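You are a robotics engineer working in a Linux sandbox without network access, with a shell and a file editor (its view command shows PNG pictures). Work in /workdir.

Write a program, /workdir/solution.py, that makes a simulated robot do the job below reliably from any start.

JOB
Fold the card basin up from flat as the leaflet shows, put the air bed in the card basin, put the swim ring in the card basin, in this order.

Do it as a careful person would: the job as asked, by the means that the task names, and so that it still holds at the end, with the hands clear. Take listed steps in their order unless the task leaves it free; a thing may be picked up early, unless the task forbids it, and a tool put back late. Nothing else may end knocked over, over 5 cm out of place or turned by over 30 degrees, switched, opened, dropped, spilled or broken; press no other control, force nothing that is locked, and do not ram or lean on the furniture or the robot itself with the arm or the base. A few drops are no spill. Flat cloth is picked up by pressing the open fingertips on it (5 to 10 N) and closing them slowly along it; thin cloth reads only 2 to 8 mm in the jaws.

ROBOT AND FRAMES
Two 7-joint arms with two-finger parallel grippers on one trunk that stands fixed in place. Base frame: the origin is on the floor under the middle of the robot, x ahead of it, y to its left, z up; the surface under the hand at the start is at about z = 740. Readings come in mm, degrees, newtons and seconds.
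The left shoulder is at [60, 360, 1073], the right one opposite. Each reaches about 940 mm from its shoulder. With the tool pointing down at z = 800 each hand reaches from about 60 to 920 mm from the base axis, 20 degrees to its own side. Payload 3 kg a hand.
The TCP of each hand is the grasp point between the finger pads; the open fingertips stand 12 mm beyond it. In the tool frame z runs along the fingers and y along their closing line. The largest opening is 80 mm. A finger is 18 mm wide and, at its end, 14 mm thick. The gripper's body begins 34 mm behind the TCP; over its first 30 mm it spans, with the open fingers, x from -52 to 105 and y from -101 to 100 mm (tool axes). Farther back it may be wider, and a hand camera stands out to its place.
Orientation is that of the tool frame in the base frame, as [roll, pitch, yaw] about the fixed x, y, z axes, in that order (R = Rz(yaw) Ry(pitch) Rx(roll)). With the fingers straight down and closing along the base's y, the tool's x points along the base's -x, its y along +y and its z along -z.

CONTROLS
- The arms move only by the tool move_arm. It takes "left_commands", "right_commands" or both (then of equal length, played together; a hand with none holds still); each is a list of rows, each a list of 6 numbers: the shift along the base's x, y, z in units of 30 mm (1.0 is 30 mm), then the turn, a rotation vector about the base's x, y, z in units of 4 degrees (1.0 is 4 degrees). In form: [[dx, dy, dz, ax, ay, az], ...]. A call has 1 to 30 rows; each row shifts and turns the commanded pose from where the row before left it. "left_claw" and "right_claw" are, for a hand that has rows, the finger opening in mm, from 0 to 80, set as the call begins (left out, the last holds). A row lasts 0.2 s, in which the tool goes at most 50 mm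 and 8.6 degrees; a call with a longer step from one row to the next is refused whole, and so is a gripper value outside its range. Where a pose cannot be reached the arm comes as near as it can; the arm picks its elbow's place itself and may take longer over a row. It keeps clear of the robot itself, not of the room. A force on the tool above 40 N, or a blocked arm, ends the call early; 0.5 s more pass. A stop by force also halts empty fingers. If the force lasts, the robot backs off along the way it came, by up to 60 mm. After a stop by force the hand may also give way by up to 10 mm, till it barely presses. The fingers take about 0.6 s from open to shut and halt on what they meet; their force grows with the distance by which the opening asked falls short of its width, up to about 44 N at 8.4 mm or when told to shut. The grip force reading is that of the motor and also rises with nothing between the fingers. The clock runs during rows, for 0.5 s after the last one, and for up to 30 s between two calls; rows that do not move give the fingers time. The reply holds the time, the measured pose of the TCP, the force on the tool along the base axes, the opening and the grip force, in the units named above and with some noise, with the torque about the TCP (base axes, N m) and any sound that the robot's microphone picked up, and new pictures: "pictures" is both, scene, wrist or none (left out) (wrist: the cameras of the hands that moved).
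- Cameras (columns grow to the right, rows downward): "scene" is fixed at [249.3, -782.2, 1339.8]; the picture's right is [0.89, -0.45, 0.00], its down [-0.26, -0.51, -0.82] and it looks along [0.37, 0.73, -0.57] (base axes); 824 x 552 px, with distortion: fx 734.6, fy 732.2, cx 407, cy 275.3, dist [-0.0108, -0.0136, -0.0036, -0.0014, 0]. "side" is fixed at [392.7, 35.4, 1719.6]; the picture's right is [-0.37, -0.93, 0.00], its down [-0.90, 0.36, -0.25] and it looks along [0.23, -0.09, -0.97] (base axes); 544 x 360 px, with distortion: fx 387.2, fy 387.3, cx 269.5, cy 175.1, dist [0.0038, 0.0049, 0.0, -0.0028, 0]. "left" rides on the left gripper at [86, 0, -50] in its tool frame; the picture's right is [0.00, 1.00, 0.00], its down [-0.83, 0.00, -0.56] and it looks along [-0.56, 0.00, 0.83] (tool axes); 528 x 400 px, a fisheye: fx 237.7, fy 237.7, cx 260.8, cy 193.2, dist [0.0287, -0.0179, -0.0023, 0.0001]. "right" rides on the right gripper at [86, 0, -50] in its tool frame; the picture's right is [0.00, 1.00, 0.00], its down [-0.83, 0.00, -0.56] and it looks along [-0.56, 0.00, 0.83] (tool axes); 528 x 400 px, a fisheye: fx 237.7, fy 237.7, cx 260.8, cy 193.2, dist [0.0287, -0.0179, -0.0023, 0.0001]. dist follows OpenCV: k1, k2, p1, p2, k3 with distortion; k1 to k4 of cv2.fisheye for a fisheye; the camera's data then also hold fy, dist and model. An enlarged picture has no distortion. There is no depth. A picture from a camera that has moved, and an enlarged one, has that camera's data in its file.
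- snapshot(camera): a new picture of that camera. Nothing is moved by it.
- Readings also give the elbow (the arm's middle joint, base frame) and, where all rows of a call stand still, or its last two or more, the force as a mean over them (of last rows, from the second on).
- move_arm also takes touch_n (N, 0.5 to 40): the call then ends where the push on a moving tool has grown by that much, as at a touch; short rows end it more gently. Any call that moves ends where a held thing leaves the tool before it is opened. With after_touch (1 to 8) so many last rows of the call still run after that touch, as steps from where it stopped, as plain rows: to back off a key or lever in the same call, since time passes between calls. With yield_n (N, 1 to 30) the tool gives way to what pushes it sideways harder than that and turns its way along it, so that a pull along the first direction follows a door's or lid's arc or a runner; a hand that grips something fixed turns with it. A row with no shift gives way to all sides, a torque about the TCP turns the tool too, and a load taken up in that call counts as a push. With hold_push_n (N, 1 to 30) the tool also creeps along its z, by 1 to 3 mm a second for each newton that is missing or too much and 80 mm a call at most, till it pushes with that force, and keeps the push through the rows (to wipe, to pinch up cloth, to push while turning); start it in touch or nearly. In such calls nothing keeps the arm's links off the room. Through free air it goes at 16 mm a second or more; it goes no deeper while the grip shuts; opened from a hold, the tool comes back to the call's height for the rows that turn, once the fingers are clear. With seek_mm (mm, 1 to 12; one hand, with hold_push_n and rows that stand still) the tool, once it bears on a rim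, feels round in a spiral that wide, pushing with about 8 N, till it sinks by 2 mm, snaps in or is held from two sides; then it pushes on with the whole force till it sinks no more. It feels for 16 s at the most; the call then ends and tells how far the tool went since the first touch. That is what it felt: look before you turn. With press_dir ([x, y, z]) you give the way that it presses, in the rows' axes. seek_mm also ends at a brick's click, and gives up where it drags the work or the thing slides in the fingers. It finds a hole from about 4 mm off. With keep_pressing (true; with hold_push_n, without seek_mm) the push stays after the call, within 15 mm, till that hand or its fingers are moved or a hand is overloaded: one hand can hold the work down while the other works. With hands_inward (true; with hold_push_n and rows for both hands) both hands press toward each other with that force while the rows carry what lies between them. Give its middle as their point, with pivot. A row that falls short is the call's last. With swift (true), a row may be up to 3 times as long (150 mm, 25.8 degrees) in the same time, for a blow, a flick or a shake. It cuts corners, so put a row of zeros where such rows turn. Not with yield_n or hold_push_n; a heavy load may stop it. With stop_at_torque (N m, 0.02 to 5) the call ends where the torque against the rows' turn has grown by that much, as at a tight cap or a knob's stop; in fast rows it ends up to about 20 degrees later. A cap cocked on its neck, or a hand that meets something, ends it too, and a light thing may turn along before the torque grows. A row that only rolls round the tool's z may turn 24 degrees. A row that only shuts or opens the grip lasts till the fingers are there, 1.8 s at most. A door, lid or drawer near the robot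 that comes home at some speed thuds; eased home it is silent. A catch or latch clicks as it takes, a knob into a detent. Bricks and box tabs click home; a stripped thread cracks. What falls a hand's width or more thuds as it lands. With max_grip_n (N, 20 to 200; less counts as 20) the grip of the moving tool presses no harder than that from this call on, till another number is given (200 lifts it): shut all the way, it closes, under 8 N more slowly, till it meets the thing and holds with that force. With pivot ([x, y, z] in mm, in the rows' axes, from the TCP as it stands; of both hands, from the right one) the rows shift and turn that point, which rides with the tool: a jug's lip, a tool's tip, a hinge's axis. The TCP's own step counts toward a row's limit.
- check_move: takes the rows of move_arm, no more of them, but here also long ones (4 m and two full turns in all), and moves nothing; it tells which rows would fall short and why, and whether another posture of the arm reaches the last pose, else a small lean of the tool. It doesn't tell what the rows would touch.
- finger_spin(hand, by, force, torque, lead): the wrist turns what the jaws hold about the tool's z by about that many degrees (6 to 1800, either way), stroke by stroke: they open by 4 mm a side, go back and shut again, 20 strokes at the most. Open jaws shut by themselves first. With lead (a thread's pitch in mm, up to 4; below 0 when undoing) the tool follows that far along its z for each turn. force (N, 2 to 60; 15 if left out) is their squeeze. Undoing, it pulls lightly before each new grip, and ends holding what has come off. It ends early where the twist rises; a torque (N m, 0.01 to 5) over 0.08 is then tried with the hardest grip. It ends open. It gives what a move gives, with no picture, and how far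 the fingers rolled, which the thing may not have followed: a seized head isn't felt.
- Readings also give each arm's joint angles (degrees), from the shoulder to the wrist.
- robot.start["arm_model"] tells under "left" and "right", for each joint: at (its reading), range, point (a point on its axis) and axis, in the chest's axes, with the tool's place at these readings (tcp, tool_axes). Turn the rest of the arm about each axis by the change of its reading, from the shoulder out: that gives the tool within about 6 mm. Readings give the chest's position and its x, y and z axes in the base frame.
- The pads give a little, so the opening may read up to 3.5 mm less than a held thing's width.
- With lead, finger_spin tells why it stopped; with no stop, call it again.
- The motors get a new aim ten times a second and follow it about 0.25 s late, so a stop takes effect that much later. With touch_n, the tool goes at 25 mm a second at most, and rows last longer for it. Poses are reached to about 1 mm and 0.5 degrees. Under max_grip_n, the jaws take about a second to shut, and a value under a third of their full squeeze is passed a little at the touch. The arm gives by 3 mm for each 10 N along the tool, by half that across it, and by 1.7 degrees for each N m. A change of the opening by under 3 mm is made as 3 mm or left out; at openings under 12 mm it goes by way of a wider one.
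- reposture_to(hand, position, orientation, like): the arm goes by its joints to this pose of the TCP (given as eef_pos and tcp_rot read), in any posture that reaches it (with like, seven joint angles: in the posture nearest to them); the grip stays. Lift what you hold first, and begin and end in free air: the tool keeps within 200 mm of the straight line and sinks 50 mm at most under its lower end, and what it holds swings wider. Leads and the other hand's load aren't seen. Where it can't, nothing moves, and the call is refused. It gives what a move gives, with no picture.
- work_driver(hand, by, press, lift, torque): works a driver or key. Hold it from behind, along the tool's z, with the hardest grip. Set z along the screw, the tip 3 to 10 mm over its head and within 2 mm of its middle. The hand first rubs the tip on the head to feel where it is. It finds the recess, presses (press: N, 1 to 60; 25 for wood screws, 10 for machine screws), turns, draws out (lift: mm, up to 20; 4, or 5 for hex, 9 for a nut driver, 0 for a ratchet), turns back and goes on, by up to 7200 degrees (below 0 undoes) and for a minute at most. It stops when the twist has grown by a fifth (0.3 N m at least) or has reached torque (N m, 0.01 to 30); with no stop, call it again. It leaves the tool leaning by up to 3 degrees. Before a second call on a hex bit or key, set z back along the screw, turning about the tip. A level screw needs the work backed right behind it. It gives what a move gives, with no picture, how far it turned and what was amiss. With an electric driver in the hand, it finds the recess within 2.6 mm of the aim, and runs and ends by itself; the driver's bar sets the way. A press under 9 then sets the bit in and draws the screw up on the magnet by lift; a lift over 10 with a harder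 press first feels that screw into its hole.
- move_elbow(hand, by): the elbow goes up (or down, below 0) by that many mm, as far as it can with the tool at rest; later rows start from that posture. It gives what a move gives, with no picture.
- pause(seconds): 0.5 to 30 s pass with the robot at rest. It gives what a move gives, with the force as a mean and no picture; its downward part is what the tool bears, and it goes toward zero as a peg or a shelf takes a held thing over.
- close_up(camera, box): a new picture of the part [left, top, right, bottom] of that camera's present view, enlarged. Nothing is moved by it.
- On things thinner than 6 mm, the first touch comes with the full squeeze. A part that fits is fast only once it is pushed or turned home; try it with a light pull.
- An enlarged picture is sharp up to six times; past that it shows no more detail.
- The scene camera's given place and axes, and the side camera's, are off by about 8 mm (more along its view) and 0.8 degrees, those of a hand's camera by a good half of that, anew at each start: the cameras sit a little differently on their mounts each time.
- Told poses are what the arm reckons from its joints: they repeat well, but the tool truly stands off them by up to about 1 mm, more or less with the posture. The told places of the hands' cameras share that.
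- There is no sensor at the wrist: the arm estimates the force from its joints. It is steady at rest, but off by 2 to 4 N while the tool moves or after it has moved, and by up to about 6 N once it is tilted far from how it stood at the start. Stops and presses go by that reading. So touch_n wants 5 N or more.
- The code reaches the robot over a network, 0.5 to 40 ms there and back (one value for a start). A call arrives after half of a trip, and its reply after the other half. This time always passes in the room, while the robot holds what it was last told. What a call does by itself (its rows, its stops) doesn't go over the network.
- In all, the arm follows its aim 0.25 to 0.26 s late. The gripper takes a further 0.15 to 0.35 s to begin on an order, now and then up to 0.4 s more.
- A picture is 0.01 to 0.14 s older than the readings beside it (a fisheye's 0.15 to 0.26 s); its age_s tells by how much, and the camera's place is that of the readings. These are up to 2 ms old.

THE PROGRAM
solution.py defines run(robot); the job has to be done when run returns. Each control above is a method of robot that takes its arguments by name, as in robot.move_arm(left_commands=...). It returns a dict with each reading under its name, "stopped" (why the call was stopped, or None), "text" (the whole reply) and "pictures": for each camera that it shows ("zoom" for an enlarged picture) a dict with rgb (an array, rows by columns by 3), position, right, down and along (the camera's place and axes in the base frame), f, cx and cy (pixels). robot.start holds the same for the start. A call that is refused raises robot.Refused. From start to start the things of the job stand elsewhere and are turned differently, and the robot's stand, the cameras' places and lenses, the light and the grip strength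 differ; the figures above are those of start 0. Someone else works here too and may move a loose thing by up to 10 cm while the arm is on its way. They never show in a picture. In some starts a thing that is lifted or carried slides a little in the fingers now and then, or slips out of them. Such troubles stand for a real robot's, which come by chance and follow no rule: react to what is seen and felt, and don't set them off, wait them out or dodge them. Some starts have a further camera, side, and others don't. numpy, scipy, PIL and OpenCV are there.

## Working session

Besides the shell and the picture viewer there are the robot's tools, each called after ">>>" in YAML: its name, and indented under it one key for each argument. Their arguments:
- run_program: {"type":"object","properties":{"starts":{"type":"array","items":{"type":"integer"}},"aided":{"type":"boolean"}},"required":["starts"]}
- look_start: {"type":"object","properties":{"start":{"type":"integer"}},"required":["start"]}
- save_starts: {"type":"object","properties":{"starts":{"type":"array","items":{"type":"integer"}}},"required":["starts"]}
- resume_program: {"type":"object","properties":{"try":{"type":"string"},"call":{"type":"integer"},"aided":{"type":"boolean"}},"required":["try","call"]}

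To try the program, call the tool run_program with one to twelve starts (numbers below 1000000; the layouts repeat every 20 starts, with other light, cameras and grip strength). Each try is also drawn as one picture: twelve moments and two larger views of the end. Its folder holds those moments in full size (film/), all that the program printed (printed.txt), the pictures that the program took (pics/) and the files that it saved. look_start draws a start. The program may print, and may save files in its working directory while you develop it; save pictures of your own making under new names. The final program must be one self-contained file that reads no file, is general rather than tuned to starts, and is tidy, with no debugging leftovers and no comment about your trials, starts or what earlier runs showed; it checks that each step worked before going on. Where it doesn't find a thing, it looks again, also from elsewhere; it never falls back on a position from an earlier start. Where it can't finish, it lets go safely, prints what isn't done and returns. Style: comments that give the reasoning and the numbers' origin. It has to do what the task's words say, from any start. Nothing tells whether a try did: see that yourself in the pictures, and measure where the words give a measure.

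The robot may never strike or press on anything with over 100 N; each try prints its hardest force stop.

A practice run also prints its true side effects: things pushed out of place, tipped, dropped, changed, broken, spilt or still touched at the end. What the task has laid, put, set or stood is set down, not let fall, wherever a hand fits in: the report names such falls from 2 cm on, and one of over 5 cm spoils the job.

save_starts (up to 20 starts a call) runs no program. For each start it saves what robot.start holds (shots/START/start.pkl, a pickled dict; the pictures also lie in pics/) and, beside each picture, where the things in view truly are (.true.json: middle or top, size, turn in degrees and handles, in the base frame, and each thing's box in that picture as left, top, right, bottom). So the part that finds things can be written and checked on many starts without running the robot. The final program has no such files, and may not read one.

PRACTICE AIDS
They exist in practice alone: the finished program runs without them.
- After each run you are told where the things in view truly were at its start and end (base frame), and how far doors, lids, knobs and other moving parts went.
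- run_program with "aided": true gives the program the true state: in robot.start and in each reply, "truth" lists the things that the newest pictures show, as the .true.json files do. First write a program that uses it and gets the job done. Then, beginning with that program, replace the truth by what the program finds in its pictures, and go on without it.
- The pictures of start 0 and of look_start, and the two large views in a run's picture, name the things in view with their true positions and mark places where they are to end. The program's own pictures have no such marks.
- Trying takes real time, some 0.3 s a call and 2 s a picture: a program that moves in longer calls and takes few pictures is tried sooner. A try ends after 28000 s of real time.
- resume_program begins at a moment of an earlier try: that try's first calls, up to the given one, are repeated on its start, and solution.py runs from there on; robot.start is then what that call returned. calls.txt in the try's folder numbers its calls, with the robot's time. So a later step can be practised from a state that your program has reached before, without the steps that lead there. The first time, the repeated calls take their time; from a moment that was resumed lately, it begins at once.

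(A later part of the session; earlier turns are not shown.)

```bash
cd /workdir && cat src/1_base.py src/3_arms.py src/4_geom.py
```

```text
"""Fold a roll-end card basin with two hands, then put the air bed and the swim ring in it.

A flat panel can't be pinched off the table, so the blank is drawn to the table's edge,
where a finger gets under each long wall in turn. Then one hand holds a wall while the
other folds. After each step a model of the card is fitted to the pictures of both hand
cameras, and the step is repeated until they show that it is done.

Units are mm, degrees and newtons. The card's own frame has u across the floor (away
from the robot), v along it (to the robot's left) and its height above the table.
A `side` is -1 for the near long wall and +1 for the far one, an `end` -1 for the
right and +1 for the left.
"""
import re
from dataclasses import dataclass

import cv2
import numpy as np
from scipy.optimize import least_squares
from scipy.spatial.transform import Rotation

X, Y, Z = np.eye(3)
HANDS = ('left', 'right')
END = {'left': 1, 'right': -1}
OTHER = {'left': 'right', 'right': 'left'}
WRIST_MIDDLE = {'left': -50, 'right': 50}   # the tool's yaw in the middle of the last joint's travel

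TABLE = 740.0       # height of the table top, from the robot's description
TIP = 12.0          # the fingertips stand this far beyond the TCP
FINGER = 14.0       # a finger's thickness along the closing line
PALM = 34.0         # the gripper's body begins this far behind the TCP

# The blank, measured in pictures. It is 2 mm thick and creased in its middle plane.
HALF_U, HALF_V = 68.5, 101.0        # from the floor's middle to its creases
WALL = 46.5                         # a long wall, from crease to edge
EAR_V = 98.0                        # the ears' creases
OUTER, TOP, INNER = 47.0, 5.0, 45.6  # an end flap: outer wall, wall top, inner wall
TAB = 1.7                           # the two tabs on the inner wall's edge
INSIDE_V = HALF_V - TOP - 1         # from the middle to the inner face of a finished end wall
TOY_HEIGHT = 18.0


class Snag(Exception):
    """A move or a check has failed; the step may be tried again."""


def turned(axis, degrees):
    return Rotation.from_rotvec(np.asarray(axis, float) * degrees, degrees=True).as_matrix()


def down(yaw):
    """Fingers straight down. At yaw 0 they close along y, with the camera toward the robot."""
    return turned(Z, yaw) @ np.diag([-1.0, 1.0, -1.0])


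def across(hand, yaw=0.0):
    """Fingers down and closing across a card of this yaw, the camera on the hand's outer side."""
    return down(yaw - 90 * END[hand])


def down_either_way(hand, yaw):
    """Fingers down at this yaw or half a turn from it, whichever suits the wrist."""
    return down(WRIST_MIDDLE[hand] + wrapped(yaw - WRIST_MIDDLE[hand], 180))


def ray(degrees, first=np.array([1.0, 0.0]), second=np.array([0.0, 1.0])):
    """The unit vector that many degrees from `first` toward `second`."""
    return np.cos(np.radians(degrees)) * first + np.sin(np.radians(degrees)) * second


def wrapped(degrees, period=360):
    return (degrees + period / 2) % period - period / 2


# ---------------------------------------------------------------- the card

class Outline:
    """A panel's polygon in its own plane, with points every 5 mm along its edges."""

    def __init__(self, corners):
        corners = np.array(corners, float)
        rim, marks, tangents = [], [], []
        for a, b in zip(corners, np.roll(corners, -1, axis=0)):
            length = np.linalg.norm(b - a)
            rim += list(np.linspace(a, b, int(length / 20) + 1, endpoint=False))
            count = int(length / 5)
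            marks += list(np.linspace(a, b, count + 1, endpoint=False)[1:])
            tangents += [(b - a) / length] * count
        self.rim, self.marks, self.tangents = np.array(rim), np.array(marks), np.array(tangents)


def strip(root, tip, length):
    return Outline([(-root, 0), (root, 0), (tip, length), (-tip, length)])


FLOOR_PANEL = Outline([(u * HALF_U, v * HALF_V) for u, v in ((-1, -1), (1, -1), (1, 1), (-1, 1))])
WALL_PANEL = strip(98.7, 98.7, WALL)
EAR_PANEL = Outline([(1.5, 0), (44.5, 0), (42, 42), (29.5, 65.4), (1.5, 65.4)])
TABBED_HALF = [(66, 0), (63.5, INNER), (47, INNER), (47, INNER + TAB), (25, INNER + TAB), (25, INNER)]
INNER_PANEL = Outline(TABBED_HALF + [(-u, out) for u, out in reversed(TABBED_HALF)])
FLAP_PANELS = ((strip(69.3, 69.3, OUTER), OUTER), (strip(69.3, 66, TOP), TOP), (INNER_PANEL, INNER))

PLACE = ['x', 'y', 'yaw']
WALLS = [('wall', side) for side in (-1, 1)]
EARS = [('ear', side, end) for side in (-1, 1) for end in (-1, 1)]
FLAPS = {end: [('flap', end, crease) for crease in range(3)] for end in (-1, 1)}
CREASES = WALLS + EARS + FLAPS[-1] + FLAPS[1]


class Card(dict):
    """The floor's place (x, y, yaw) and the angle of every crease, 0 when flat."""

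    @classmethod
    def flat(cls, x, y, yaw):
        return cls(dict.fromkeys(CREASES, 0.0), x=x, y=y, yaw=yaw)

    def changed(self, values):
        return Card({**self, **values})

    def half_turned(self):
        """The same card with its sides and ends named the other way round."""
        card = self.changed({'yaw': wrapped(self['yaw'] + 180)})
        for _, side in WALLS:
            card['wall', side] = self['wall', -side]
        for _, side, end in EARS:
            card['ear', side, end] = self['ear', -side, -end]
        for _, end, crease in FLAPS[-1] + FLAPS[1]:
            card['flap', end, crease] = self['flap', -end, crease]
        return card

    @property
    def u(self):
        return ray(self['yaw'], X, Y)

    @property
    def v(self):
        return ray(self['yaw'] + 90, X, Y)

    def point(self, u=0.0, v=0.0, height=0.0):
        return np.array([self['x'], self['y'], TABLE + height]) + u * self.u + v * self.v

    def local(self, point):
        offset = np.asarray(point)[:2] - (self['x'], self['y'])
        return offset @ self.u[:2], offset @ self.v[:2]

    def panels(self):
        """Each panel as its outline, its origin and its two axes."""
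        middle, u, v = self.point(height=1), self.u, self.v
        yield FLOOR_PANEL, middle, np.array([u, v])
        for side in (-1, 1):
            root, angle = middle + side * HALF_U * u, self['wall', side]
            up, inward = ray(angle, side * u, Z), ray(angle + 90, side * u, Z)
            yield WALL_PANEL, root, np.array([v, up])
            for end in (-1, 1):
                out = ray(self['ear', side, end], end * v, inward)
                yield EAR_PANEL, root + end * EAR_V * v, np.array([up, out])
        for end in (-1, 1):
            root, angle = middle + end * HALF_V * v, 0.0
            for crease, (outline, length) in zip(FLAPS[end], FLAP_PANELS):
                angle += self[crease]
                out = ray(angle, end * v, Z)
                yield outline, root, np.array([u, out])
                root = root + length * out

    def rims(self):
        return [origin + outline.rim @ axes for outline, origin, axes in self.panels()]

    def marks(self, ahead=0.0):
        """The points along all edges, moved that far along their edges."""
        return np.vstack([origin + (outline.marks + ahead * outline.tangents) @ axes
                          for outline, origin, axes in self.panels()])


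# ---------------------------------------------------------------- moving

def lean_and_yaw(hand, rotation):
    """A tool's orientation as a lean from straight down and a yaw within the wrist's range."""
    axis = np.cross(-Z, rotation[:, 2])
    sine = np.linalg.norm(axis)
    lean = axis / max(sine, 1e-9) * np.degrees(np.arctan2(sine, -rotation[2, 2]))
    back = turned(lean, -1) @ -rotation[:, 0]
    yaw = np.degrees(np.arctan2(back[1], back[0]))
    return lean, WRIST_MIDDLE[hand] + wrapped(yaw - WRIST_MIDDLE[hand])


class Arms:
    """Moves the hands through absolute poses, and counts the clicks that are heard."""

    def __init__(self, robot):
        self.robot, self.reading, self.clicks = robot, robot.start, 0
        self.aim = {hand: self.measured(hand) for hand in HANDS}

    def measured(self, hand):
        rotation = Rotation.from_euler('xyz', self.reading[hand + '_tcp_rot'], degrees=True)
        return np.array(self.reading[hand + '_eef_pos'], float), rotation.as_matrix()

    def width(self, hand):
        return self.reading[hand + '_gripper_width']

    def call(self, control, **arguments):
        try:
            self.reading = getattr(self.robot, control)(**arguments)
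        except self.robot.Refused as refusal:
            raise Snag(f'{control} was refused: {refusal}') from refusal
        self.clicks += sum(line.count('click') for line in self.reading['text'].split('\n')
                           if line.startswith('heard'))

    def track(self, hand, way, step, turn):
        """One pose a row. `way` lists (position, rotation) or (position, rotation, rows)."""
        poses = [self.aim[hand]]
        for position, rotation, *rows in way:
            start = poses[-1][0]
            (lean0, yaw0), (lean1, yaw1) = (lean_and_yaw(hand, r) for r in (poses[-1][1], rotation))
            needed = max(np.linalg.norm(position - start) / step,
                         np.hypot(np.linalg.norm(lean1 - lean0), yaw1 - yaw0) / turn)
            count = rows[0] if rows else max(1, int(np.ceil(needed)))
            for share in np.arange(1, count + 1) / count:
                poses.append((start + share * (position - start),
                              turned(lean0 + share * (lean1 - lean0), 1) @ down(yaw0 + share * (yaw1 - yaw0))))
        return poses[1:]

    def rows(self, hand, poses):
        """The steps between poses, in the controls' units of 30 mm and 4 degrees."""
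        return [np.r_[(p1 - p0) / 30, Rotation.from_matrix(r1 @ r0.T).as_rotvec(degrees=True) / 4].tolist()
                for (p0, r0), (p1, r1) in zip([self.aim[hand]] + poses, poses)]

    def move(self, ways, jaws=None, step=20, turn=6, carrying=False, **options):
        """Play the hands' ways together; `jaws` are the openings set as they begin.

        `step` and `turn` are the most that a row of 0.2 s may go. A call takes 30 rows.
        The robot also stops when a springy flap leaves the fingers. That only counts
        when `carrying`; otherwise the rest of the way is played from there.
        """
        tracks = {hand: self.track(hand, ways.get(hand, []), step, turn) or [self.aim[hand]] for hand in HANDS}
        length = max(map(len, tracks.values()))
        tracks = {hand: poses + poses[-1:] * (length - len(poses)) for hand, poses in tracks.items()}
        claws = {hand + '_claw': float(opening) for hand, opening in (jaws or {}).items()}
        done = 0
        while done < length:
            parts = {hand: poses[done:done + 30] for hand, poses in tracks.items()}
            self.call('move_arm', **{hand + '_commands': self.rows(hand, parts[hand]) for hand in HANDS},
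                      **claws, **options)
            stopped, text, claws = self.reading['stopped'], self.reading['text'], {}
            if not stopped and 'out of reach' not in text:
                self.aim = {hand: poses[-1] for hand, poses in parts.items()}
                done += 30
                continue
            self.aim = {hand: self.measured(hand) for hand in HANDS}
            left_tool = re.search(r'row (\d+).*held thing left', text)
            if left_tool and not carrying:
                done += max(1, int(left_tool.group(1)))
            elif stopped and not left_tool and 'touch_n' in options:
                return
            else:
                raise Snag(stopped or 'a pose is out of reach')

    def grip(self, hand, opening, rows=1, **options):
        """Set the jaws with the hands at rest. A row that shuts them lasts till they are there."""
        self.move({hand: [(*self.aim[hand], rows)]}, {hand: opening}, **options)

    def feel_down(self, hand, position, rotation, touch):
        """Go to this pose at 10 mm/s unless something is met on the way. False if something is.

        The force is only estimated and can give a false touch; a true one repeats.
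        """
        for _ in range(2):
            self.move({hand: [(position, rotation)]}, step=2, touch_n=touch)
            if not self.reading['stopped']:
                return True
        return False

    def drawn_back(self, hand, distance):
        position, rotation = self.aim[hand]
        return position - distance * rotation[:, 2], rotation

    def raised(self, hand, height):
        position, rotation = self.aim[hand]
        return np.array([*position[:2], max(position[2], height)]), rotation

    def take_posture(self, hand, joints, pose=None):
        """Bring the arm into the posture nearest to these joints, at `pose` or where the tool is."""
        position, rotation = pose or self.aim[hand]
        try:
            self.call('reposture_to', hand=hand, position=position.tolist(), like=list(joints),
                      orientation=Rotation.from_matrix(rotation).as_euler('xyz', degrees=True).tolist())
        except Snag:
            return      # nothing has moved, and the rows will tell if the old posture won't do
        self.aim[hand] = self.measured(hand) if self.reading['stopped'] else (position, rotation)


# ---------------------------------------------------------------- where the fingers go

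# How far from a long wall's crease the TCP holds it: the fingertips are 19 and 24 mm past its edge.
EDGE_GRIP, DEEP_GRIP = 39.5, 34.0
# The v at which the right hand lifts a long wall. The left one presses as far to the other side,
# which leaves 6 mm between the grippers' bodies (52 mm each).
LIFT_V = -55


class LongWall:
    """Poses at one long wall, by its angle from flat, for a hand that closes across it at v."""

    def __init__(self, card, side, v, hand, lift=0.0):
        self.crease = card.point(side * HALF_U, v, 1 + lift)
        self.out, self.upright = side * card.u, across(hand, card['yaw'])

    def along(self, angle):
        return ray(angle, self.out, Z)

    def face(self, angle):
        """The normal of the wall's inner face."""
        return self.along(angle + 90)

    def outside(self, angle, radius=WALL):
        """A point on the wall's outer face; by default its edge."""
        return self.crease + radius * self.along(angle) - self.face(angle)

    def tool(self, angle):
        return turned(np.cross(self.out, Z), angle - 90) @ self.upright

    def grip(self, angle, radius=DEEP_GRIP):
        """The fingers in the wall's plane, the TCP that far from the crease."""
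        return self.crease + radius * self.along(angle), self.tool(angle)

    def pad(self, point, angle, opening, depth, gap=0.0):
        """The outer finger's pad `gap` short of a point, its tip `depth` past it, leaning like a wall."""
        return point + (opening / 2 - gap) * self.face(angle) - (depth - TIP) * self.along(angle), self.tool(angle)


def ear_pose(card, side, end, wall_angle, ear_angle, opening):
    """The pose at which a finger's back pushes an ear that stands at this angle.

    The fingers lie parallel to the ear's crease and touch it 38 mm out, short of its
    slanted corner. They start 40 degrees round, so that only the finger's edge touches
    and the hand stays off the wall, and end flat against the ear.
    """
    up, inward = ray(wall_angle, side * card.u, Z), ray(wall_angle + 90, side * card.u, Z)

    def way(angle):
        return ray(angle, end * card.v, inward)

    heading = 40 + ear_angle * 50 / 90
    closing, sideways, reach = way(heading), way(heading - 90), opening / 2 + FINGER
    tips = (card.point(side * HALF_U, end * EAR_V, 1) + 38 * way(ear_angle) + 1.5 * way(ear_angle - 90)
            - reach * closing + 9 * sideways)    # 9: half a finger's width
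    lowest = tips[2] - reach * abs(closing[2]) - 9 * abs(sideways[2])
    position = tips + up * ((TABLE + 5 - lowest) / up[2] + TIP)     # 5 mm clear of the table
    return position, np.stack([sideways, np.cross(-up, sideways), -up], axis=1)


class EndFlap:
    """Poses at one end flap for a hand that closes along v.

    Points are (out, height): outward from the floor's end crease, and above the table.
    """

    def __init__(self, card, end, opening):
        self.card, self.end, self.opening = card, end, opening

    def pose(self, point, lean, offset):
        """The fingertips at `point`, leaning outward; `offset` picks the spot on the closing line."""
        out, height = np.asarray(point, float) + TIP * ray(90 - lean) - offset * ray(-lean)
        return (self.card.point(0, self.end * (HALF_V + out), height),
                turned(self.card.u, -self.end * lean) @ down(self.card['yaw']))

    def outer_pad(self, point, lean, rows=3):
        return (*self.pose(point, lean, self.opening / 2), rows)

    def inner_pad(self, point, lean, rows=3):
        return (*self.pose(point, lean, -self.opening / 2), rows)

    def inner_back(self, point, lean, rows=3):
        """The corner of the inner finger's back, which is bevelled by 2 mm."""
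        return (*self.pose(point, lean, -self.opening / 2 - FINGER + 2), rows)

    @staticmethod
    def tip(tilt, outer, inner):
        """The flap's free edge, by the floor's tilt about its other end and the walls' angles to it."""
        return ((-2 * HALF_V, 0) + 2 * HALF_V * ray(tilt) + ray(tilt + 90) + OUTER * ray(tilt + outer)
                + TOP * ray(tilt + (outer + inner) / 2) + INNER * ray(tilt + inner))

    @staticmethod
    def over(angle, radius, outer=90):
        """A point on the inner wall's back, by its angle and that of the outer wall to the table."""
        return (0, 1) + OUTER * ray(outer) + radius * ray(angle) + ray(angle - 90)


def waiting_pose(hand):
    """Wide of the circle that the other hand sweeps when it turns the card."""
    return np.array([450, 520 * END[hand], 1000.0]), across(hand)


def gap_to(card, point, half_u, half_v):
    """How far a point lies outside a rectangle round the card's middle."""
    u, v = card.local(point)
    return np.hypot(max(abs(u) - half_u, 0), max(abs(v) - half_v, 0))


def part_way(first, last, share):
    """The card that share of the straight way from one place to another."""
    return first.changed({key: first[key] + share * (last[key] - first[key]) for key in PLACE})


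def between(first, last, count):
    """Cards in even steps from one place to another, without the first."""
    return [part_way(first, last, share) for share in np.arange(1, count + 1) / count]
```

```bash
cd /workdir && sed -n 1,400p src/5_job.py
```

```text
# ---------------------------------------------------------------- the job

# Joint angles (alike for both arms) from the arm's model, with the elbow swung out by
# 35, 50, 70 and 0 degrees. They keep the wrist off its stops when the tool leans.
ELBOW_HIGH = (-73, 35, 88, 144, -51, 47, -36)
ELBOW_OUT = (-73, 50, 89, 143, -63, 59, -28)
ELBOW_WIDE = (-73, 69, 92, 141, -76, 75, 67)
ELBOW_UP = (0, 0, 0, 130, 0, 55, 0)

CLEAR = TABLE + 130     # a TCP this high passes over a flap that stands straight up
LIFTED, UPRIGHT = 40, 76    # least angles of a wall that can be gripped, and that is folded


class Unfinished(Exception):
    """A step has failed for good."""


class Job:
    def __init__(self, robot):
        self.robot, self.arms = robot, Arms(robot)
        self.mounts = {hand: np.zeros(6) for hand in HANDS}
        self.card = self.expected = self.edge = None
        self.posture, self.held, self.alarmed = ELBOW_HIGH, None, False
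        self.creased, self.locked = [], set()   # creases that may stand at any angle; ends that are shut
        self.bed, self.ring = Toy('air bed', 40, 82), Toy('swim ring', 54, 54)

    # ------------------------------------------------------------ looking

    def views(self, hands=HANDS):
        """New pictures, after a rest that outlasts a picture's age."""
        self.arms.call('pause', seconds=0.5)
        return [View(hand, self.robot.snapshot(camera=hand)['pictures'][hand], self.mounts) for hand in hands]

    def stand_by(self, height=160):
        """Both hands open above the card's ends, where each camera looks in at it.

        Nearer than x = 450 the elbows are at their stops; beyond 600 the leaflet is close.
        """
        x, y = np.clip(self.card['x'] - 20, 450, 600), self.card['y']
        self.arms.move({hand: [self.arms.raised(hand, CLEAR)] for hand in HANDS}, step=30)
        self.arms.move({hand: [(np.array([x, y + 200 * END[hand], TABLE + height]), across(hand))]
                        for hand in HANDS}, dict.fromkeys(HANDS, 80), step=35, turn=8)
        for hand in HANDS:
            self.arms.take_posture(hand, self.posture)

    def views_from_front(self, x, y, height):
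        """Both cameras looking away from the robot, from either side of y."""
        self.arms.move({hand: [self.arms.raised(hand, CLEAR),
                               (np.array([x, y + 140 * END[hand], TABLE + height]), down(0))]
                        for hand in HANDS}, dict.fromkeys(HANDS, 80), step=35, turn=8)
        return self.views()

    def survey(self):
        """Find the blank, the table's edge and the toys, and how the cameras truly sit.

        The blank's known outline, seen from two headings of each hand, fixes both its
        own place and each camera's shift and turn on its mount.
        """
        first = [View(hand, self.robot.start['pictures'][hand], self.mounts) for hand in HANDS]
        self.card = find_blank(first)
        for height in (190, 250, 310):
            x, y = (self.card['x'] - 70, self.card['y']) if self.card else (480, 0)
            views = self.views_from_front(np.clip(x, 450, 560), y, height)
            self.card = find_blank(views)
            if self.card:
                self.stand_by()
                views += self.views()
                self.card = fine_fit(views, self.card, PLACE, self.mounts)
                self.edge = find_edge(views)
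                if self.edge and all(fits([view], self.card) for view in views):
                    for toy in (self.bed, self.ring):
                        toy.find(views) or toy.find(first)
                    return
        raise Unfinished("the blank or the table's edge was not found")

    def look(self, *guesses):
        """Measure the card anew, starting from these guesses at its shape, the likeliest first."""
        def best(cards):
            # A later guess has to win by 60 pixels, more than noise in the colours makes.
            return max(enumerate(cards), key=lambda item: sum(view.agreement(item[1]) for view in views)
                       - 60 * bool(item[0]))[1]

        def fitted(card):
            return fine_fit(views, rough_fit(views, card, free), free)

        for height in (160, 240, 320):
            # At first only the creases that were worked on are free, which keeps the fit firm.
            free = PLACE + [key for key in (self.creased if height == 160 else CREASES) if not self.is_locked(key)]
            self.stand_by(height)
            views = self.views()
            card = fitted(best([rough_fit(views, rough_fit(views, guess, PLACE), free) for guess in guesses]))
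            if not fits(views, card):
                # It has been moved or has slipped: try every heading.
                card = fitted(best([rough_fit(views, guess.changed({'yaw': guess['yaw'] + turn}), PLACE)
                                    for guess in guesses for turn in range(0, 360, 30)]))
            if self.creased and abs(wrapped(card['yaw'], 180)) > 30:
                # A wall that faces the cameras has the same outline at two angles.
                views += self.views_from_front(np.clip(card['x'] - 70, 450, 560), card['y'], height + 30)
                card = fitted(card)
            if fits(views, card):
                self.card = card.changed({'yaw': wrapped(card['yaw'])})
                for toy in (self.bed, self.ring):
                    toy.find(views)
                return
        raise Unfinished('the card is not seen in any shape that it should have')

    def is_locked(self, crease):
        if crease in WALLS:
            return len(self.locked) == 2
        return crease[2 if crease in EARS else 1] in self.locked

    def expect(self, angles):
        """Note the angles that a step should leave these creases at."""
        self.expected = self.expected.changed(angles)
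        self.creased += [crease for crease in angles if crease not in self.creased]

    def check_unmoved(self, hand, limit=0.03):
        """A last look before a hand goes on, since others work at this table too.

        From above the card, 3 per cent astray is a shift of about 10 mm. Right after an
        alarm the card has just been measured anew, and only a gross misfit counts.
        """
        self.alarmed = self.views([hand])[0].astray(self.card) > limit + 0.04 * self.alarmed
        if self.alarmed:
            raise Snag('the card is not where it was seen')

    # ------------------------------------------------------------ doing a step and checking it

    def achieve(self, what, done, act, tries=5):
        """Act and look until the pictures show that it is done."""
        for _ in range(tries):
            if done():
                return
            self.expected = self.card
            try:
                act()
                self.look(self.expected, self.card)
            except Snag as snag:
                print(f'{what}: {snag}')
                self.recover()
        if not done():
            raise Unfinished(f'could not {what}')

    def recover(self):
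        """Free the hands, and see how far the step has got."""
        for _ in range(3):
            try:
                self.let_go_of_all()
                self.look(self.card, self.expected)
                return
            except Snag as snag:
                print(f'free the hands: {snag}')
            # Rows can't undo a wrist that has flipped over; a move by the joints can.
            for hand in HANDS:
                if self.arms.aim[hand][0][2] > CLEAR - 10:
                    self.arms.take_posture(hand, self.posture, waiting_pose(hand))
        raise Unfinished('the hands do not come free')

    def let_go(self, *hands):
        """Open just enough to leave a wall, and draw out along the fingers."""
        self.arms.move({hand: [(*self.arms.aim[hand], 3), self.arms.drawn_back(hand, 45)] for hand in hands},
                       {hand: max(30, self.arms.width(hand)) for hand in hands})

    def let_go_of_all(self):
        for hand in HANDS:
            try:
                if self.held == hand:
                    self.set_down(hand, self.arms.aim[hand][0][:2], self.arms.aim[hand][1], TABLE, 80)
                elif self.arms.aim[hand][0][2] < CLEAR:
                    self.let_go(hand)
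            except Snag:
                continue

    # ------------------------------------------------------------ toys

    def hover_over(self, toy):
        """Bring a hand over the toy, and follow it until it is seen right under the fingers."""
        for _ in range(6):
            if toy.place is None:
                self.search_for(toy)
            hand = 'left' if toy.place[1] > self.card['y'] else 'right'
            place, rotation = toy.place, self.grasp_heading(hand, toy)
            self.arms.move({hand: [self.arms.raised(hand, CLEAR), (place + (CLEAR - TABLE) * Z, rotation)],
                            OTHER[hand]: self.out_of_the_way(OTHER[hand], place)},
                           {hand: 80}, step=35, turn=8)
            if not toy.find(self.views([hand])):
                toy.place = None
            elif np.linalg.norm(toy.place - place) < 12:
                return hand
        raise Snag(f'the {toy.name} does not stay in sight')

    def out_of_the_way(self, hand, place):
        """A way for the idle hand that leaves 330 mm for the other one: two hands' reach and more."""
        position, rotation = self.arms.raised(hand, CLEAR)
        position[1] = END[hand] * max(END[hand] * position[1], END[hand] * place[1] + 330)
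        return [(position, rotation)]

    def search_for(self, toy):
        for x, y in ((480, 0), (480, -250), (480, 250), (420, -120), (420, 120)):
            if toy.find(self.views_from_front(x, y, 250)):
                return
        raise Unfinished(f'the {toy.name} was not found')

    def along_wall(self, hand, toy):
        """Fingers down and closing along the wall that is nearest to the toy."""
        u, v = self.card.local(toy.place)
        return down_either_way(hand, self.card['yaw'] + 90 * (abs(v) - HALF_V > abs(u) - HALF_U))

    def grasp_heading(self, hand, toy):
        """The bed is taken across its width, the ring along a wall if it lies near one."""
        if toy is self.bed:
            return down_either_way(hand, toy.yaw)
        return self.along_wall(hand, toy) if gap_to(self.card, toy.place, HALF_U, HALF_V) < 80 else down(0)

    def is_hemmed_in(self, hand, toy):
        """Whether a finger, 12 mm from its middle to a corner, would come within 4 mm of the basin."""
        finger = (toy.opening + FINGER) / 2 * self.grasp_heading(hand, toy)[:, 1]
        return min(gap_to(self.card, toy.place + side * finger, HALF_U, HALF_V) for side in (-1, 1)) < 16

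    def draw_clear(self, hand, toy):
        """Press lightly on the toy and slide it to 75 mm beyond the basin's end."""
        rotation, (u, v) = self.along_wall(hand, toy), self.card.local(toy.place)
        self.arms.move({hand: [(toy.place + (60 + TIP) * Z, rotation)]}, {hand: 14}, turn=8)
        self.arms.feel_down(hand, toy.place + (TOY_HEIGHT / 2 + TIP) * Z, rotation, 6)
        height = self.arms.aim[hand][0][2] - TABLE - 1.5    # the arm gives that much for 5 N
        self.arms.move({hand: [(toy.place + height * Z, rotation, 3),
                               (self.card.point(u, np.sign(v) * (HALF_V + 75), height), rotation)]}, step=4)
        self.ease_off(hand)

    def pick_up(self, hand, toy, lift):
        rotation = self.grasp_heading(hand, toy)
        # Tips 5 mm over the table: below the toy's middle, yet the palm will clear the basin's walls.
        grasp = toy.place + (5 + TIP) * Z
        self.arms.move({hand: [(grasp + 55 * Z, rotation)]}, {hand: toy.opening})
        if not self.arms.feel_down(hand, grasp, rotation, 8):
            raise Snag(f'a finger was stopped on its way down to the {toy.name}')
        self.arms.grip(hand, 0, max_grip_n=20)      # the gentlest grip there is
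        if not 0.3 * toy.width < self.arms.width(hand) < toy.width + 8:
            self.arms.grip(hand, toy.opening, 3)
            raise Snag(f'the {toy.name} is not in the jaws')
        self.held, toy.place = hand, None
        self.carry(hand, toy, [(grasp + lift * Z, rotation)])

    def carry(self, hand, toy, way):
        """Move the held toy, and feel by the jaws' opening that it is still there."""
        width = self.arms.width(hand)
        try:
            self.arms.move({hand: way}, carrying=True, step=15, turn=5)
        finally:
            if self.arms.width(hand) < width - 10 or 'held thing left' in self.arms.reading['text']:
                self.held, toy.tumbled = None, True
        if not self.held:
            raise Snag(f'the {toy.name} has slipped out of the fingers')

    def set_down(self, hand, spot, rotation, floor, opening):
        """Lower the toy till it stands; by touch, since it may have slid in the fingers."""
        self.arms.feel_down(hand, np.array([*spot, floor + 4.5 + TIP]), rotation, 6)
        self.held = None
        self.arms.grip(hand, opening, 4)
        self.arms.move({hand: [self.arms.raised(hand, CLEAR)]})

    def make_room(self, cards):
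        """Set aside a toy that lies where the card, in these places, or the fingers round it will be."""
        def in_the_way(point, toy, places, margin):
            # The blank reaches 115 by 200 mm from its middle; a finger at an ear 140 across.
            return any(gap_to(card, point, 140, 200) < toy.length / 2 + margin for card in places)

        for toy in (self.bed, self.ring):
            for _ in range(4):
                if toy.place is None or not in_the_way(toy.place, toy, cards, 5):
                    break
                # The strip along the table's front, straight out on the toy's own side, is free.
                spot = np.array([max(self.edge + 130, 450), self.card['y'], TABLE])
                outward = np.sign(toy.place[1] - self.card['y'])
                while in_the_way(spot, toy, cards + self.half_circle() + [self.at_work()], 30):
                    spot += 10 * outward * Y
                try:
                    hand = self.hover_over(toy)
                    self.pick_up(hand, toy, lift=15)
                    position, rotation = self.arms.aim[hand]
                    # Round the ears, which end 163 mm from the middle, by half a toy and 10 mm.
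                    corner = position + outward * max(0, 215 - abs(position[1] - self.card['y'])) * Y
                    self.carry(hand, toy, [(corner, rotation), (np.array([*spot[:2], position[2]]), rotation)])
                    self.set_down(hand, spot[:2], rotation, TABLE, 80)
                except Snag as snag:
                    print(f'set the {toy.name} aside: {snag}')
                    self.let_go_of_all()
                if not toy.find(self.views()):
                    self.search_for(toy)
                self.look(self.card)

    def in_basin(self, toy):
        """Whether the toy was last seen on the floor, by a toy's half width from the walls."""
        return toy.place is not None and gap_to(self.card, toy.place, HALF_U - 18, HALF_V - 22) == 0

    def berth(self, toy):
        """The v for a toy: the bed's leaves room for a finger, the ring gets the wider gap beside it."""
        if toy is self.bed:
            return -35.0
        v = self.card.local(self.bed.place)[1]
        side = 1 if v < 0 else -1
        extent = np.abs(ray(self.bed.yaw - self.card['yaw'])) @ (self.bed.width, self.bed.length) / 2
        return side * min((side * v + extent + INSIDE_V) / 2, INSIDE_V - toy.width / 2 - 5)

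    def put_in(self, toy):
        """Carry the toy over its berth, see that the basin is still there, and set it down."""
        hand = self.hover_over(toy)
        if self.in_basin(toy):
            return
        if self.is_hemmed_in(hand, toy):
            self.draw_clear(hand, toy)
            return
        berth = self.berth(toy)
        self.pick_up(hand, toy, lift=70)    # clears the 49 mm walls even if the toy droops
        for _ in range(3):
            # The bed lies across the basin and is held along it; the ring is held across it.
            rotation = down(self.card['yaw']) if toy is self.bed else across(hand, self.card['yaw'])
            spot = self.card.point(0, berth, self.arms.aim[hand][0][2] - TABLE)
            self.arms.move({OTHER[hand]: self.out_of_the_way(OTHER[hand], spot)}, step=35)
            self.carry(hand, toy, [(spot, rotation)])
            views = self.views()
            if max(view.astray(self.card) for view in views) <= 0.03:
                break
            self.card = fine_fit(views, rough_fit(views, self.card, PLACE), PLACE)
        self.carry(hand, toy, [(spot - 45 * Z, rotation)])
        self.set_down(hand, spot[:2], rotation, TABLE + 2, toy.width + 14)
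        toy.find(self.views([hand]))

    # ------------------------------------------------------------ placing the card

    def at_edge(self):
        """Where the near wall overhangs the table by 36 mm, or by less if the arm would be cramped.

        At this y the lifting hand works straight ahead of the robot.
        """
        return self.card.changed({'x': max(366.0, self.edge + WALL - 36 + HALF_U), 'y': 50.0, 'yaw': 0.0})

    def overhangs(self):
        """Whether a finger gets under the near wall (it needs 14 mm) while the floor is still borne."""
        overhang = self.edge - self.card.point(-HALF_U - WALL, LIFT_V)[0]
        return 22 <= overhang <= 50 and self.lies(self.at_edge(), 20, 25, 4)

    def at_work(self):
        """Where the floor is well on the table, and not too near the robot for the elbows."""
        return self.card.changed({'x': max(410.0, self.edge + 20 + HALF_U), 'y': 20.0, 'yaw': 0.0})

    def half_circle(self):
        """The places that the card passes when it is swung round."""
        return [self.at_edge().changed({'yaw': yaw}) for yaw in range(0, 180, 10)]

    def lies(self, goal, x, y, yaw):
        return all(abs(self.card[key] - goal[key]) <= limit for key, limit in zip(PLACE, (x, y, yaw)))

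    def press(self, tips, force):
        """Set fingertips on the card and press with about this force (the arm gives 3 mm for 10 N).

        The last millimetres go at 3 mm/s: a faster touch on the hard table is a blow.
        """
        def at(hand, height):
            return tips[hand][0] + (TIP + height) * Z, tips[hand][1]

        self.arms.move({hand: [at(hand, 90)] for hand in tips}, step=25, turn=8)
        self.check_unmoved('left')
        self.arms.move({hand: [at(hand, 6)] for hand in tips}, step=25)
        self.arms.move({hand: [(*at(hand, 2), 2), (*at(hand, -0.3 * force), 4 + force // 2)] for hand in tips})
        self.check_unmoved('left', 0.1)     # from this near, the same shift shows three times as much

    def ease_off(self, *hands):
        """Take the press off slowly, so that the fingertips don't skid as they leave the card."""
        way = {hand: [self.arms.drawn_back(hand, 12)] for hand in hands}
        try:
            self.arms.move(way, step=2)
        except Snag:
            self.arms.move(way, step=2)     # a jolt at the parting spoils nothing: go on

    def drag(self):
        """Press both hands on the card and draw it toward the edge, turning it by 35 degrees at most.

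        The hands stand on a line that stays near y, which suits both arms and keeps
        them off the leaflet behind the blank.
        """
        self.make_room(between(self.card, self.at_edge(), 8) + self.half_circle())
        card, goal = self.card, self.at_edge()
        if abs(card['yaw']) > 35:
            goal = part_way(card, goal, 0.5)
        else:
            goal = part_way(card, goal, 1.05)   # the pads give, so the card lags behind the fingers
        line = -(card['yaw'] + goal['yaw']) / 2
        # Pressing well out on the flaps, 135 mm from the middle, gives the fingers leverage on the turn.
        # On a slanted line the fingers (32 by 9 mm round the TCP) must still be on the long walls.
        cosine, sine = np.abs(ray(line))
        radius = min(135, (HALF_U + WALL - 3 - 32 * cosine) / max(sine, 0.1) - 9)

        def tips(place, height):
            heading = place['yaw'] + line
            return {hand: (place.point(height=height) + radius * END[hand] * ray(heading + 90, X, Y),
                           across(hand, heading)) for hand in HANDS}

        self.arms.move({hand: [pose] for hand, pose in tips(card, 140).items()}, dict.fromkeys(HANDS, 36),
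                       step=30, turn=8)
```

```bash
cd /workdir && sed -n 400,730p src/5_job.py
```

```text
                       step=30, turn=8)
        self.press(tips(card, 2), 14)
        self.expected = goal
        # Any sudden slip under a pressing finger is felt as a blow. So each call of 30 rows
        # sets off at 0.5 mm a row, and goes no faster than 3 mm a row (15 mm/s).
        distance = max(np.linalg.norm(tips(goal, 0)[hand][0] - tips(card, 0)[hand][0]) for hand in HANDS)
        travel = np.cumsum(np.minimum(3, 0.5 + np.arange(300) % 30 / 4))
        places = [part_way(card, goal, gone / distance) for gone in travel[travel < distance]] + [goal]
        height = self.arms.aim['left'][0][2] - TABLE
        self.arms.move({hand: [(*tips(place, height)[hand], 1) for place in places] for hand in HANDS})
        self.ease_off(*HANDS)

    def take_wall(self, hand, side, angle, v, radius=DEEP_GRIP, heading=None):
        """Grip a raised long wall at v and bring it to this angle; turned like the hand `heading`."""
        wall, now = LongWall(self.card, side, v, heading or hand), min(self.card['wall', side], 90)
        position, rotation = wall.grip(now, 75)
        self.arms.move({hand: [(np.array([*position[:2], CLEAR]), rotation)]}, {hand: 30}, step=25, turn=8)
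        self.check_unmoved(hand)
        self.arms.move({hand: [(position, rotation), wall.grip(now, radius)]}, step=25)
        self.shut_on_wall(hand)
        self.arms.move({hand: [(*wall.grip(angle, radius), 3)]})
        return wall

    def shut_on_wall(self, hand):
        self.arms.grip(hand, 0, max_grip_n=200)
        if not 0.8 < self.arms.width(hand) < 4:     # one layer of card is 2 mm
            raise Snag('the long wall is not in the jaws')

    # ------------------------------------------------------------ long walls

    def scoop(self):
        """Lift the overhanging near wall with the right hand and crease it; ends gripping it.

        The arm can't bring the jaws level at the table's edge, so the fingers slope down at
        60 degrees and lift the wall on one pad, which follows its edge so that it never slides up.
        """
        card, opening = self.card, 80
        wall = LongWall(card, -1, LIFT_V, 'right')
        self.expect({crease: card[crease] for crease in WALLS})

        def lifting(angle):
            return wall.pad(wall.outside(angle), np.interp(angle, [40, 68], [60, 68]), opening,
                            np.interp(angle, [0, 15, 30, 60], [22, 20.3, 19.5, 18.5]))

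        touching, rotation = lifting(0)
        under = touching - 5 * Z
        wide = under - 1.5 * wall.face(60)
        above = wide + 34 * wall.along(60)
        self.arms.move({'right': [(above + 90 * Z, rotation), (above + 10 * Z, rotation)]},
                       {'right': opening, 'left': 76}, step=25, turn=8)
        self.press({'left': (card.point(0, -LIFT_V, 2), across('left', card['yaw']))}, 22)
        self.arms.move({'right': [(above, rotation), (wide, rotation, 4), (under, rotation, 1), (touching, rotation, 2)]
                        + [(*lifting(angle), 1) for angle in np.linspace(0, 68, 27)[1:]]})
        # Close in steps, moving in as the jaws narrow, so that the pad keeps its place on the wall.
        # They shut only once the hand is at rest, or they would jerk the card under the other one.
        position, rotation = wall.grip(68, EDGE_GRIP)
        for opening in (60, 40, 24, 12):
            self.arms.move({'right': [(position + (opening / 2 - 1) * wall.face(68), rotation, 2)]},
                           {'right': opening}, max_grip_n=200)
        self.arms.move({'right': [(position, rotation, 2)]})
        self.shut_on_wall('right')
        self.expect({('wall', -1): 58.0})
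        self.ease_off('left')
        self.park('left')
        # The crease springs back by about half: 122 degrees, all the hand can lean, leave 60.
        there_and_back = [*range(74, 123, 6), *range(114, 77, -6)]
        self.arms.move({'right': [(*wall.grip(angle, EDGE_GRIP), 1) for angle in there_and_back]})

    def park(self, hand):
        self.arms.move({hand: [self.arms.raised(hand, TABLE + 75), waiting_pose(hand)]}, step=30)

    def swing_round(self, hand):
        """With the raised wall in this hand, turn the card clockwise till that wall is the far one."""
        start = self.expected.changed({'yaw': wrapped(self.card['yaw'] + 90) - 90})
        goal = self.at_edge().changed({'yaw': -180.0})

        def holding(card, lift, angle):
            return LongWall(card, -1, LIFT_V, 'right', lift).grip(angle, EDGE_GRIP)

        # Lifted on the held side, the flaps pass over the table's edge when they come back in.
        # The hand stays nearly upright: leaning with the wall it would not reach round.
        way = [holding(start, 0, 76), (*holding(start, 30, 78), 5)]
        way += [(*holding(card, 30, 78), 1) for card in between(start, goal, 2 + int(abs(start['yaw'] + 180) / 6))]
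        way += [(*holding(goal, 8, 76), 3), (*holding(goal, 1, 74), 3)]
        self.expected = part_way(start, goal, 1)
        self.arms.move({hand: way}, carrying=True)
        self.let_go(hand)

    def turn_first_wall_away(self):
        """Lift one long wall and swing it to the far side, which brings the other to the edge."""
        hand = 'right'
        if max(self.card[wall] for wall in WALLS) < LIFTED:
            self.bring_to_edge()
            self.scoop()
        else:
            # The wall is up, but the card was lost on its way round: take it from the side it faces.
            if self.card['wall', 1] > self.card['wall', -1]:
                self.card = self.expected = self.card.half_turned()
            if not -45 < self.card['yaw'] < 90:
                hand = 'left'
            self.park(OTHER[hand])
            self.arms.take_posture(hand, ELBOW_UP)
            self.take_wall(hand, -1, 76, LIFT_V, EDGE_GRIP, heading='right')
        self.swing_round(hand)

    def first_wall_is_far(self):
        """Whether the swing is done; from here on the lifted wall is named the far one."""
        if abs(self.card['yaw']) > 90:
            self.card = self.card.half_turned()
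        return self.card['wall', 1] >= LIFTED and abs(self.card['yaw']) < 30

    def bring_to_edge(self):
        self.make_room(self.half_circle())
        self.achieve("draw the blank to the table's edge", self.overhangs, self.drag, tries=10)
        self.expected = self.card

    def lift_second_wall(self):
        self.bring_to_edge()
        self.scoop()
        self.slide_to_work(holding=True)

    def slide_to_work(self, holding=False):
        """Slide the card by its near wall, which the right hand takes unless it is `holding` it."""
        angle, goal = np.clip(self.card['wall', -1], 78, 88), self.at_work()
        if not holding:
            self.take_wall('right', -1, angle, LIFT_V)
        self.expected = self.expected.changed({key: goal[key] for key in PLACE})
        pose = LongWall(goal, -1, LIFT_V, 'right', lift=1).grip(angle, EDGE_GRIP if holding else DEEP_GRIP)
        self.arms.move({'right': [pose]}, step=8, turn=3)
        self.let_go('right')

    def settle(self):
        """See that the card is where the hands can work on it, with no toy in the way."""
        self.make_room(between(self.card, self.at_work(), 4))
        self.achieve('slide the card into place', lambda: self.lies(self.at_work(), 12, 25, 6), self.slide_to_work)
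        self.expected = self.card

    def stand_wall(self, side):
        """Sweep a wall in to 150 degrees, the crease's limit, so that it springs back to upright.

        The other hand holds the card by the opposite wall, 120 mm along it so that the grippers pass.
        """
        self.settle()
        hand = 'left' if side > 0 else 'right'
        self.take_wall(OTHER[hand], -side, 84 if self.card['wall', -side] >= UPRIGHT else 78, -62 * END[hand])
        wall, opening = LongWall(self.card, side, 58 * END[hand], hand), 30

        def pushing(angle):
            return wall.pad(wall.outside(angle, 38), 90, opening, 0)

        position, rotation = wall.pad(wall.outside(min(55, self.card['wall', side] - 6)), 90, opening, 9, gap=2)
        self.arms.move({hand: [(position + 40 * Z, rotation), (position, rotation)]}, {hand: opening})
        self.expect({('wall', side): 85.0})
        self.arms.move({hand: [(*pushing(90), 6)] + [(*pushing(angle), 1) for angle in np.linspace(90, 150, 15)[1:]]})
        self.arms.call('pause', seconds=10)     # a crease that is held takes more set
        self.arms.move({hand: [(*pushing(angle), 1) for angle in np.linspace(150, 90, 8)[1:]]
                        + [(*wall.grip(85, 45), 3), wall.grip(85, 80)]})
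        self.let_go(OTHER[hand])

    # ------------------------------------------------------------ ears and end walls

    def fold_ear(self, side, end):
        """Push an ear in with a finger's back while the other hand holds its wall."""
        self.settle()
        card, hand, opening = self.card, 'left' if end > 0 else 'right', 30
        # With the wall at 80 degrees the ear's tip rides clear of the floor.
        wall = self.take_wall(OTHER[hand], side, 80, -62 * end)

        def pushing(angle):
            return ear_pose(card, side, end, 80, angle, opening)

        def above(position, rotation):
            return np.array([*position[:2], TABLE + 75]), down(lean_and_yaw(hand, rotation)[1])

        position, rotation = pushing(0)
        beside = position + 12 * side * card.u, rotation
        self.arms.move({hand: [above(*beside), beside]}, {hand: opening}, turn=8)
        self.expect({('ear', side, end): 86.0, ('wall', side): 86.0})
        # Going on 45 mm along the floor folds it far past square; it springs back to nearly square.
        position, rotation = pushing(90)
        clear = position + 15 * end * card.v, rotation
        self.arms.move({hand: [(*pushing(0), 3)] + [(*pushing(angle), 1) for angle in np.arange(7.5, 91, 7.5)]
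                        + [(position - 45 * end * card.v, rotation, 8)]})
        self.arms.call('pause', seconds=8)
        self.arms.move({hand: [(*clear, 8), above(*clear)]})
        # A wall stays where it is let go, and only an upright one keeps its ears under the wall top.
        self.arms.move({OTHER[hand]: [(*wall.grip(89), 3)]})
        self.let_go(OTHER[hand])

    def come_to_end(self, end):
        """Bring one hand over this end, closing along v, while the other takes the near wall."""
        self.settle()
        hand = 'left' if end > 0 else 'right'
        self.arms.move({hand: [(np.array([480, 220 * end, TABLE + 160]), down(0))]}, step=35, turn=8)
        self.arms.take_posture(hand, ELBOW_WIDE)
        return hand, self.take_wall(OTHER[hand], -1, 84, -74 * end)

    def end_is_up(self, end):
        """Whether the flap stands high and bent enough for a finger to get behind its inner wall."""
        outer, top, inner = (self.card[crease] for crease in FLAPS[end])
        return outer >= 30 and top + inner >= 28

    def raise_end(self, end):
        """Lift an end flap on one pad, stand its outer wall against the ears and crease it over them."""
        hand, wall = self.come_to_end(end)
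        card, holder, flap = self.card, OTHER[hand], EndFlap(self.card, end, opening=36)
        pivot = card.point(0, -end * HALF_V)

        def tilted(tilt, angle=84):
            (position, rotation), turn = wall.grip(angle), turned(card.u, end * tilt)
            return pivot + turn @ (position - pivot), turn @ rotation

        def under_tip(tilt, outer, inner, lean, depth=16, gap=1, rows=3):
            return flap.outer_pad(flap.tip(tilt, outer, inner) - depth * ray(90 - lean) + gap * ray(-lean), lean, rows)

        # Tilting the card by 10 degrees lifts the flap's tip 50 mm: room for a finger under it.
        self.arms.move({holder: [(*tilted(tilt), 1) for tilt in np.linspace(0, 10, 7)[1:]]})
        self.arms.move({hand: [under_tip(10, 0, 0, 35, -40, 5)[:2], under_tip(10, 0, 0, 35, 16, 5),
                               under_tip(10, 0, 0, 35, rows=2)]}, {hand: flap.opening}, turn=8)
        # The pad keeps the tip up while the card is laid down again; all three creases give a little.
        stages = [(7, 7, 13, 35), (4, 15, 30, 33), (0, 30, 48, 28)]
        self.arms.move({holder: [(*tilted(stage[0]), 3) for stage in stages] + [(*tilted(0, 88), 4)],
                        hand: [under_tip(*stage) for stage in stages] + [under_tip(0, 45, 62, 25, rows=4)]})
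        self.expect(dict(zip(FLAPS[end], (50.0, 50.0, 0.0))))
        # The outer wall stops at the ears, and the pad creases the inner wall over it to level.
        self.arms.move({hand: [flap.outer_pad((28, 76), 20, 4), flap.outer_pad((8, 82), 15),
                               flap.outer_pad(flap.over(100, 34), 15)]
                        + [flap.outer_pad(flap.over(angle, 34), lean, 2)
                           for angle, lean in ((115, 15), (130, 15), (145, 15), (160, 15), (170, 10), (178, 10))]})
        self.arms.call('pause', seconds=5)
        self.arms.move({hand: [flap.outer_pad(point, 15) for point in ((-30, 70), (0, 90), (30, 110))]})
        self.let_go(holder)

    def close_end(self, end):
        """Roll an end wall till its two tabs are heard to click; no picture shows them."""
        clicks = self.arms.clicks

        def is_shut():
            if self.arms.clicks >= clicks + 2:
                self.locked.add(end)
            return end in self.locked

        self.achieve('close an end wall', is_shut, lambda: self.roll_end(end, is_shut))

    def roll_end(self, end, is_shut):
        """Roll the inner wall over the ears with one finger, while the other backs the outer wall."""
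        self.achieve('raise an end wall', lambda: self.end_is_up(end), lambda: self.raise_end(end))
        hand, wall = self.come_to_end(end)
        card, flap = self.card, EndFlap(self.card, end, opening=40)
        outer, top, inner = (card[crease] for crease in FLAPS[end])
        behind = flap.over(outer + top + inner, 26, outer) + (12, 0)
        self.arms.move({OTHER[hand]: [(*wall.grip(88), 2)],
                        hand: [flap.inner_back((behind[0] + 12, 110), 15)[:2], flap.inner_back(behind, 15, 4)]},
                       {hand: flap.opening}, turn=8)
        # Leaning outward, the outer finger gets behind its wall before the inner wall is level;
        # past level the push on the inner wall would throw the outer one back.
        rolling = [flap.inner_back(flap.over(120, 28, 65), 15, 6), flap.inner_back(flap.over(145, 30), 15, 6)]
        rolling += [flap.inner_back(flap.over(angle, 37), 15) for angle in (155, 165)]
        # From level on, the pad slides down the inner wall and folds it toward the outer one.
        rolling += [flap.inner_pad(point, lean) for point, lean in
                    (((-27, 49), 15), ((-27, 40), 10), ((-25, 30), 5), ((-23.5, 20), 0), ((-22.5, 10), 0))]
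        self.arms.move({hand: rolling})
        for opening in (28, 16):
            self.arms.grip(hand, opening, max_grip_n=200)
        self.expect(dict.fromkeys(FLAPS[end] + WALLS + [('ear', -1, end), ('ear', 1, end)], 89.5))
        self.seat_tabs(hand, flap, is_shut)
        self.let_go(*HANDS)

    def seat_tabs(self, hand, flap, is_shut):
        """Hold the double wall loosely at its own 7 mm, and press on its top with the palm.

        Wider, the tabs stand on the floor beside their slots; squeezed, the pads keep
        them from dropping in. Each of the two clicks as it goes home.
        """
        def pressing(depth):
            # The finished wall's top is 49 mm high, and its middle 2.5 mm inside the crease.
            return flap.pose((-2.5, 2 + OUTER - PALM - TIP - depth), 0, 0)

        for opening in (7.0, 6.6, 7.4, 6.2):
            self.arms.grip(hand, opening, 4)
            self.arms.grip(OTHER[hand], 30, 3)      # lets the card centre itself in the jaws
            self.arms.move({hand: [(*pressing(-4), 2), (*pressing(4.5), 9), (*pressing(4.5), 2), (*pressing(-7), 4)]})
            if is_shut():
                return
            self.arms.grip(hand, 14, 3)
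        raise Snag('the tabs have not clicked home')

    # ------------------------------------------------------------ the whole job

    def fold_basin(self):
        """The leaflet's order: long walls, ears, end walls."""
        self.survey()
        self.achieve('lift the first long wall', self.first_wall_is_far, self.turn_first_wall_away)
        self.achieve('lift the second long wall', lambda: self.card['wall', -1] >= LIFTED, self.lift_second_wall)
        self.posture = ELBOW_OUT    # from here on the hands lean toward each other
        self.look(self.card)
        for side in (1, -1):
            self.achieve('stand a long wall up', lambda: self.card['wall', side] >= UPRIGHT,
                         lambda: self.stand_wall(side))
        # An ear past 55 degrees is carried the rest of the way by the rising end wall.
        for end in (1, -1):
            for side in (-1, 1):
                self.achieve('fold an ear in', lambda: self.card['ear', side, end] >= 55,
                             lambda: self.fold_ear(side, end))
        for end in (1, -1):
            self.achieve('raise an end wall', lambda: self.end_is_up(end), lambda: self.raise_end(end))
        for end in (1, -1):
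            self.close_end(end)

    def fill_basin(self, toy):
        self.achieve(f'put the {toy.name} in', lambda: self.in_basin(toy), lambda: self.put_in(toy), tries=8)


def run(robot):
    job = Job(robot)
    to_do = [('fold the card basin', job.fold_basin),
             ('put the air bed in it', lambda: job.fill_basin(job.bed)),
             ('put the swim ring in it', lambda: job.fill_basin(job.ring))]
    try:
        while to_do:
            to_do[0][1]()
            to_do.pop(0)
        print('Done: the basin is folded, with the air bed and the swim ring in it.')
    except (Snag, Unfinished) as trouble:
        job.let_go_of_all()
        print(f'Stopped: {trouble}. Not done:', ', '.join(what for what, _ in to_do))
```

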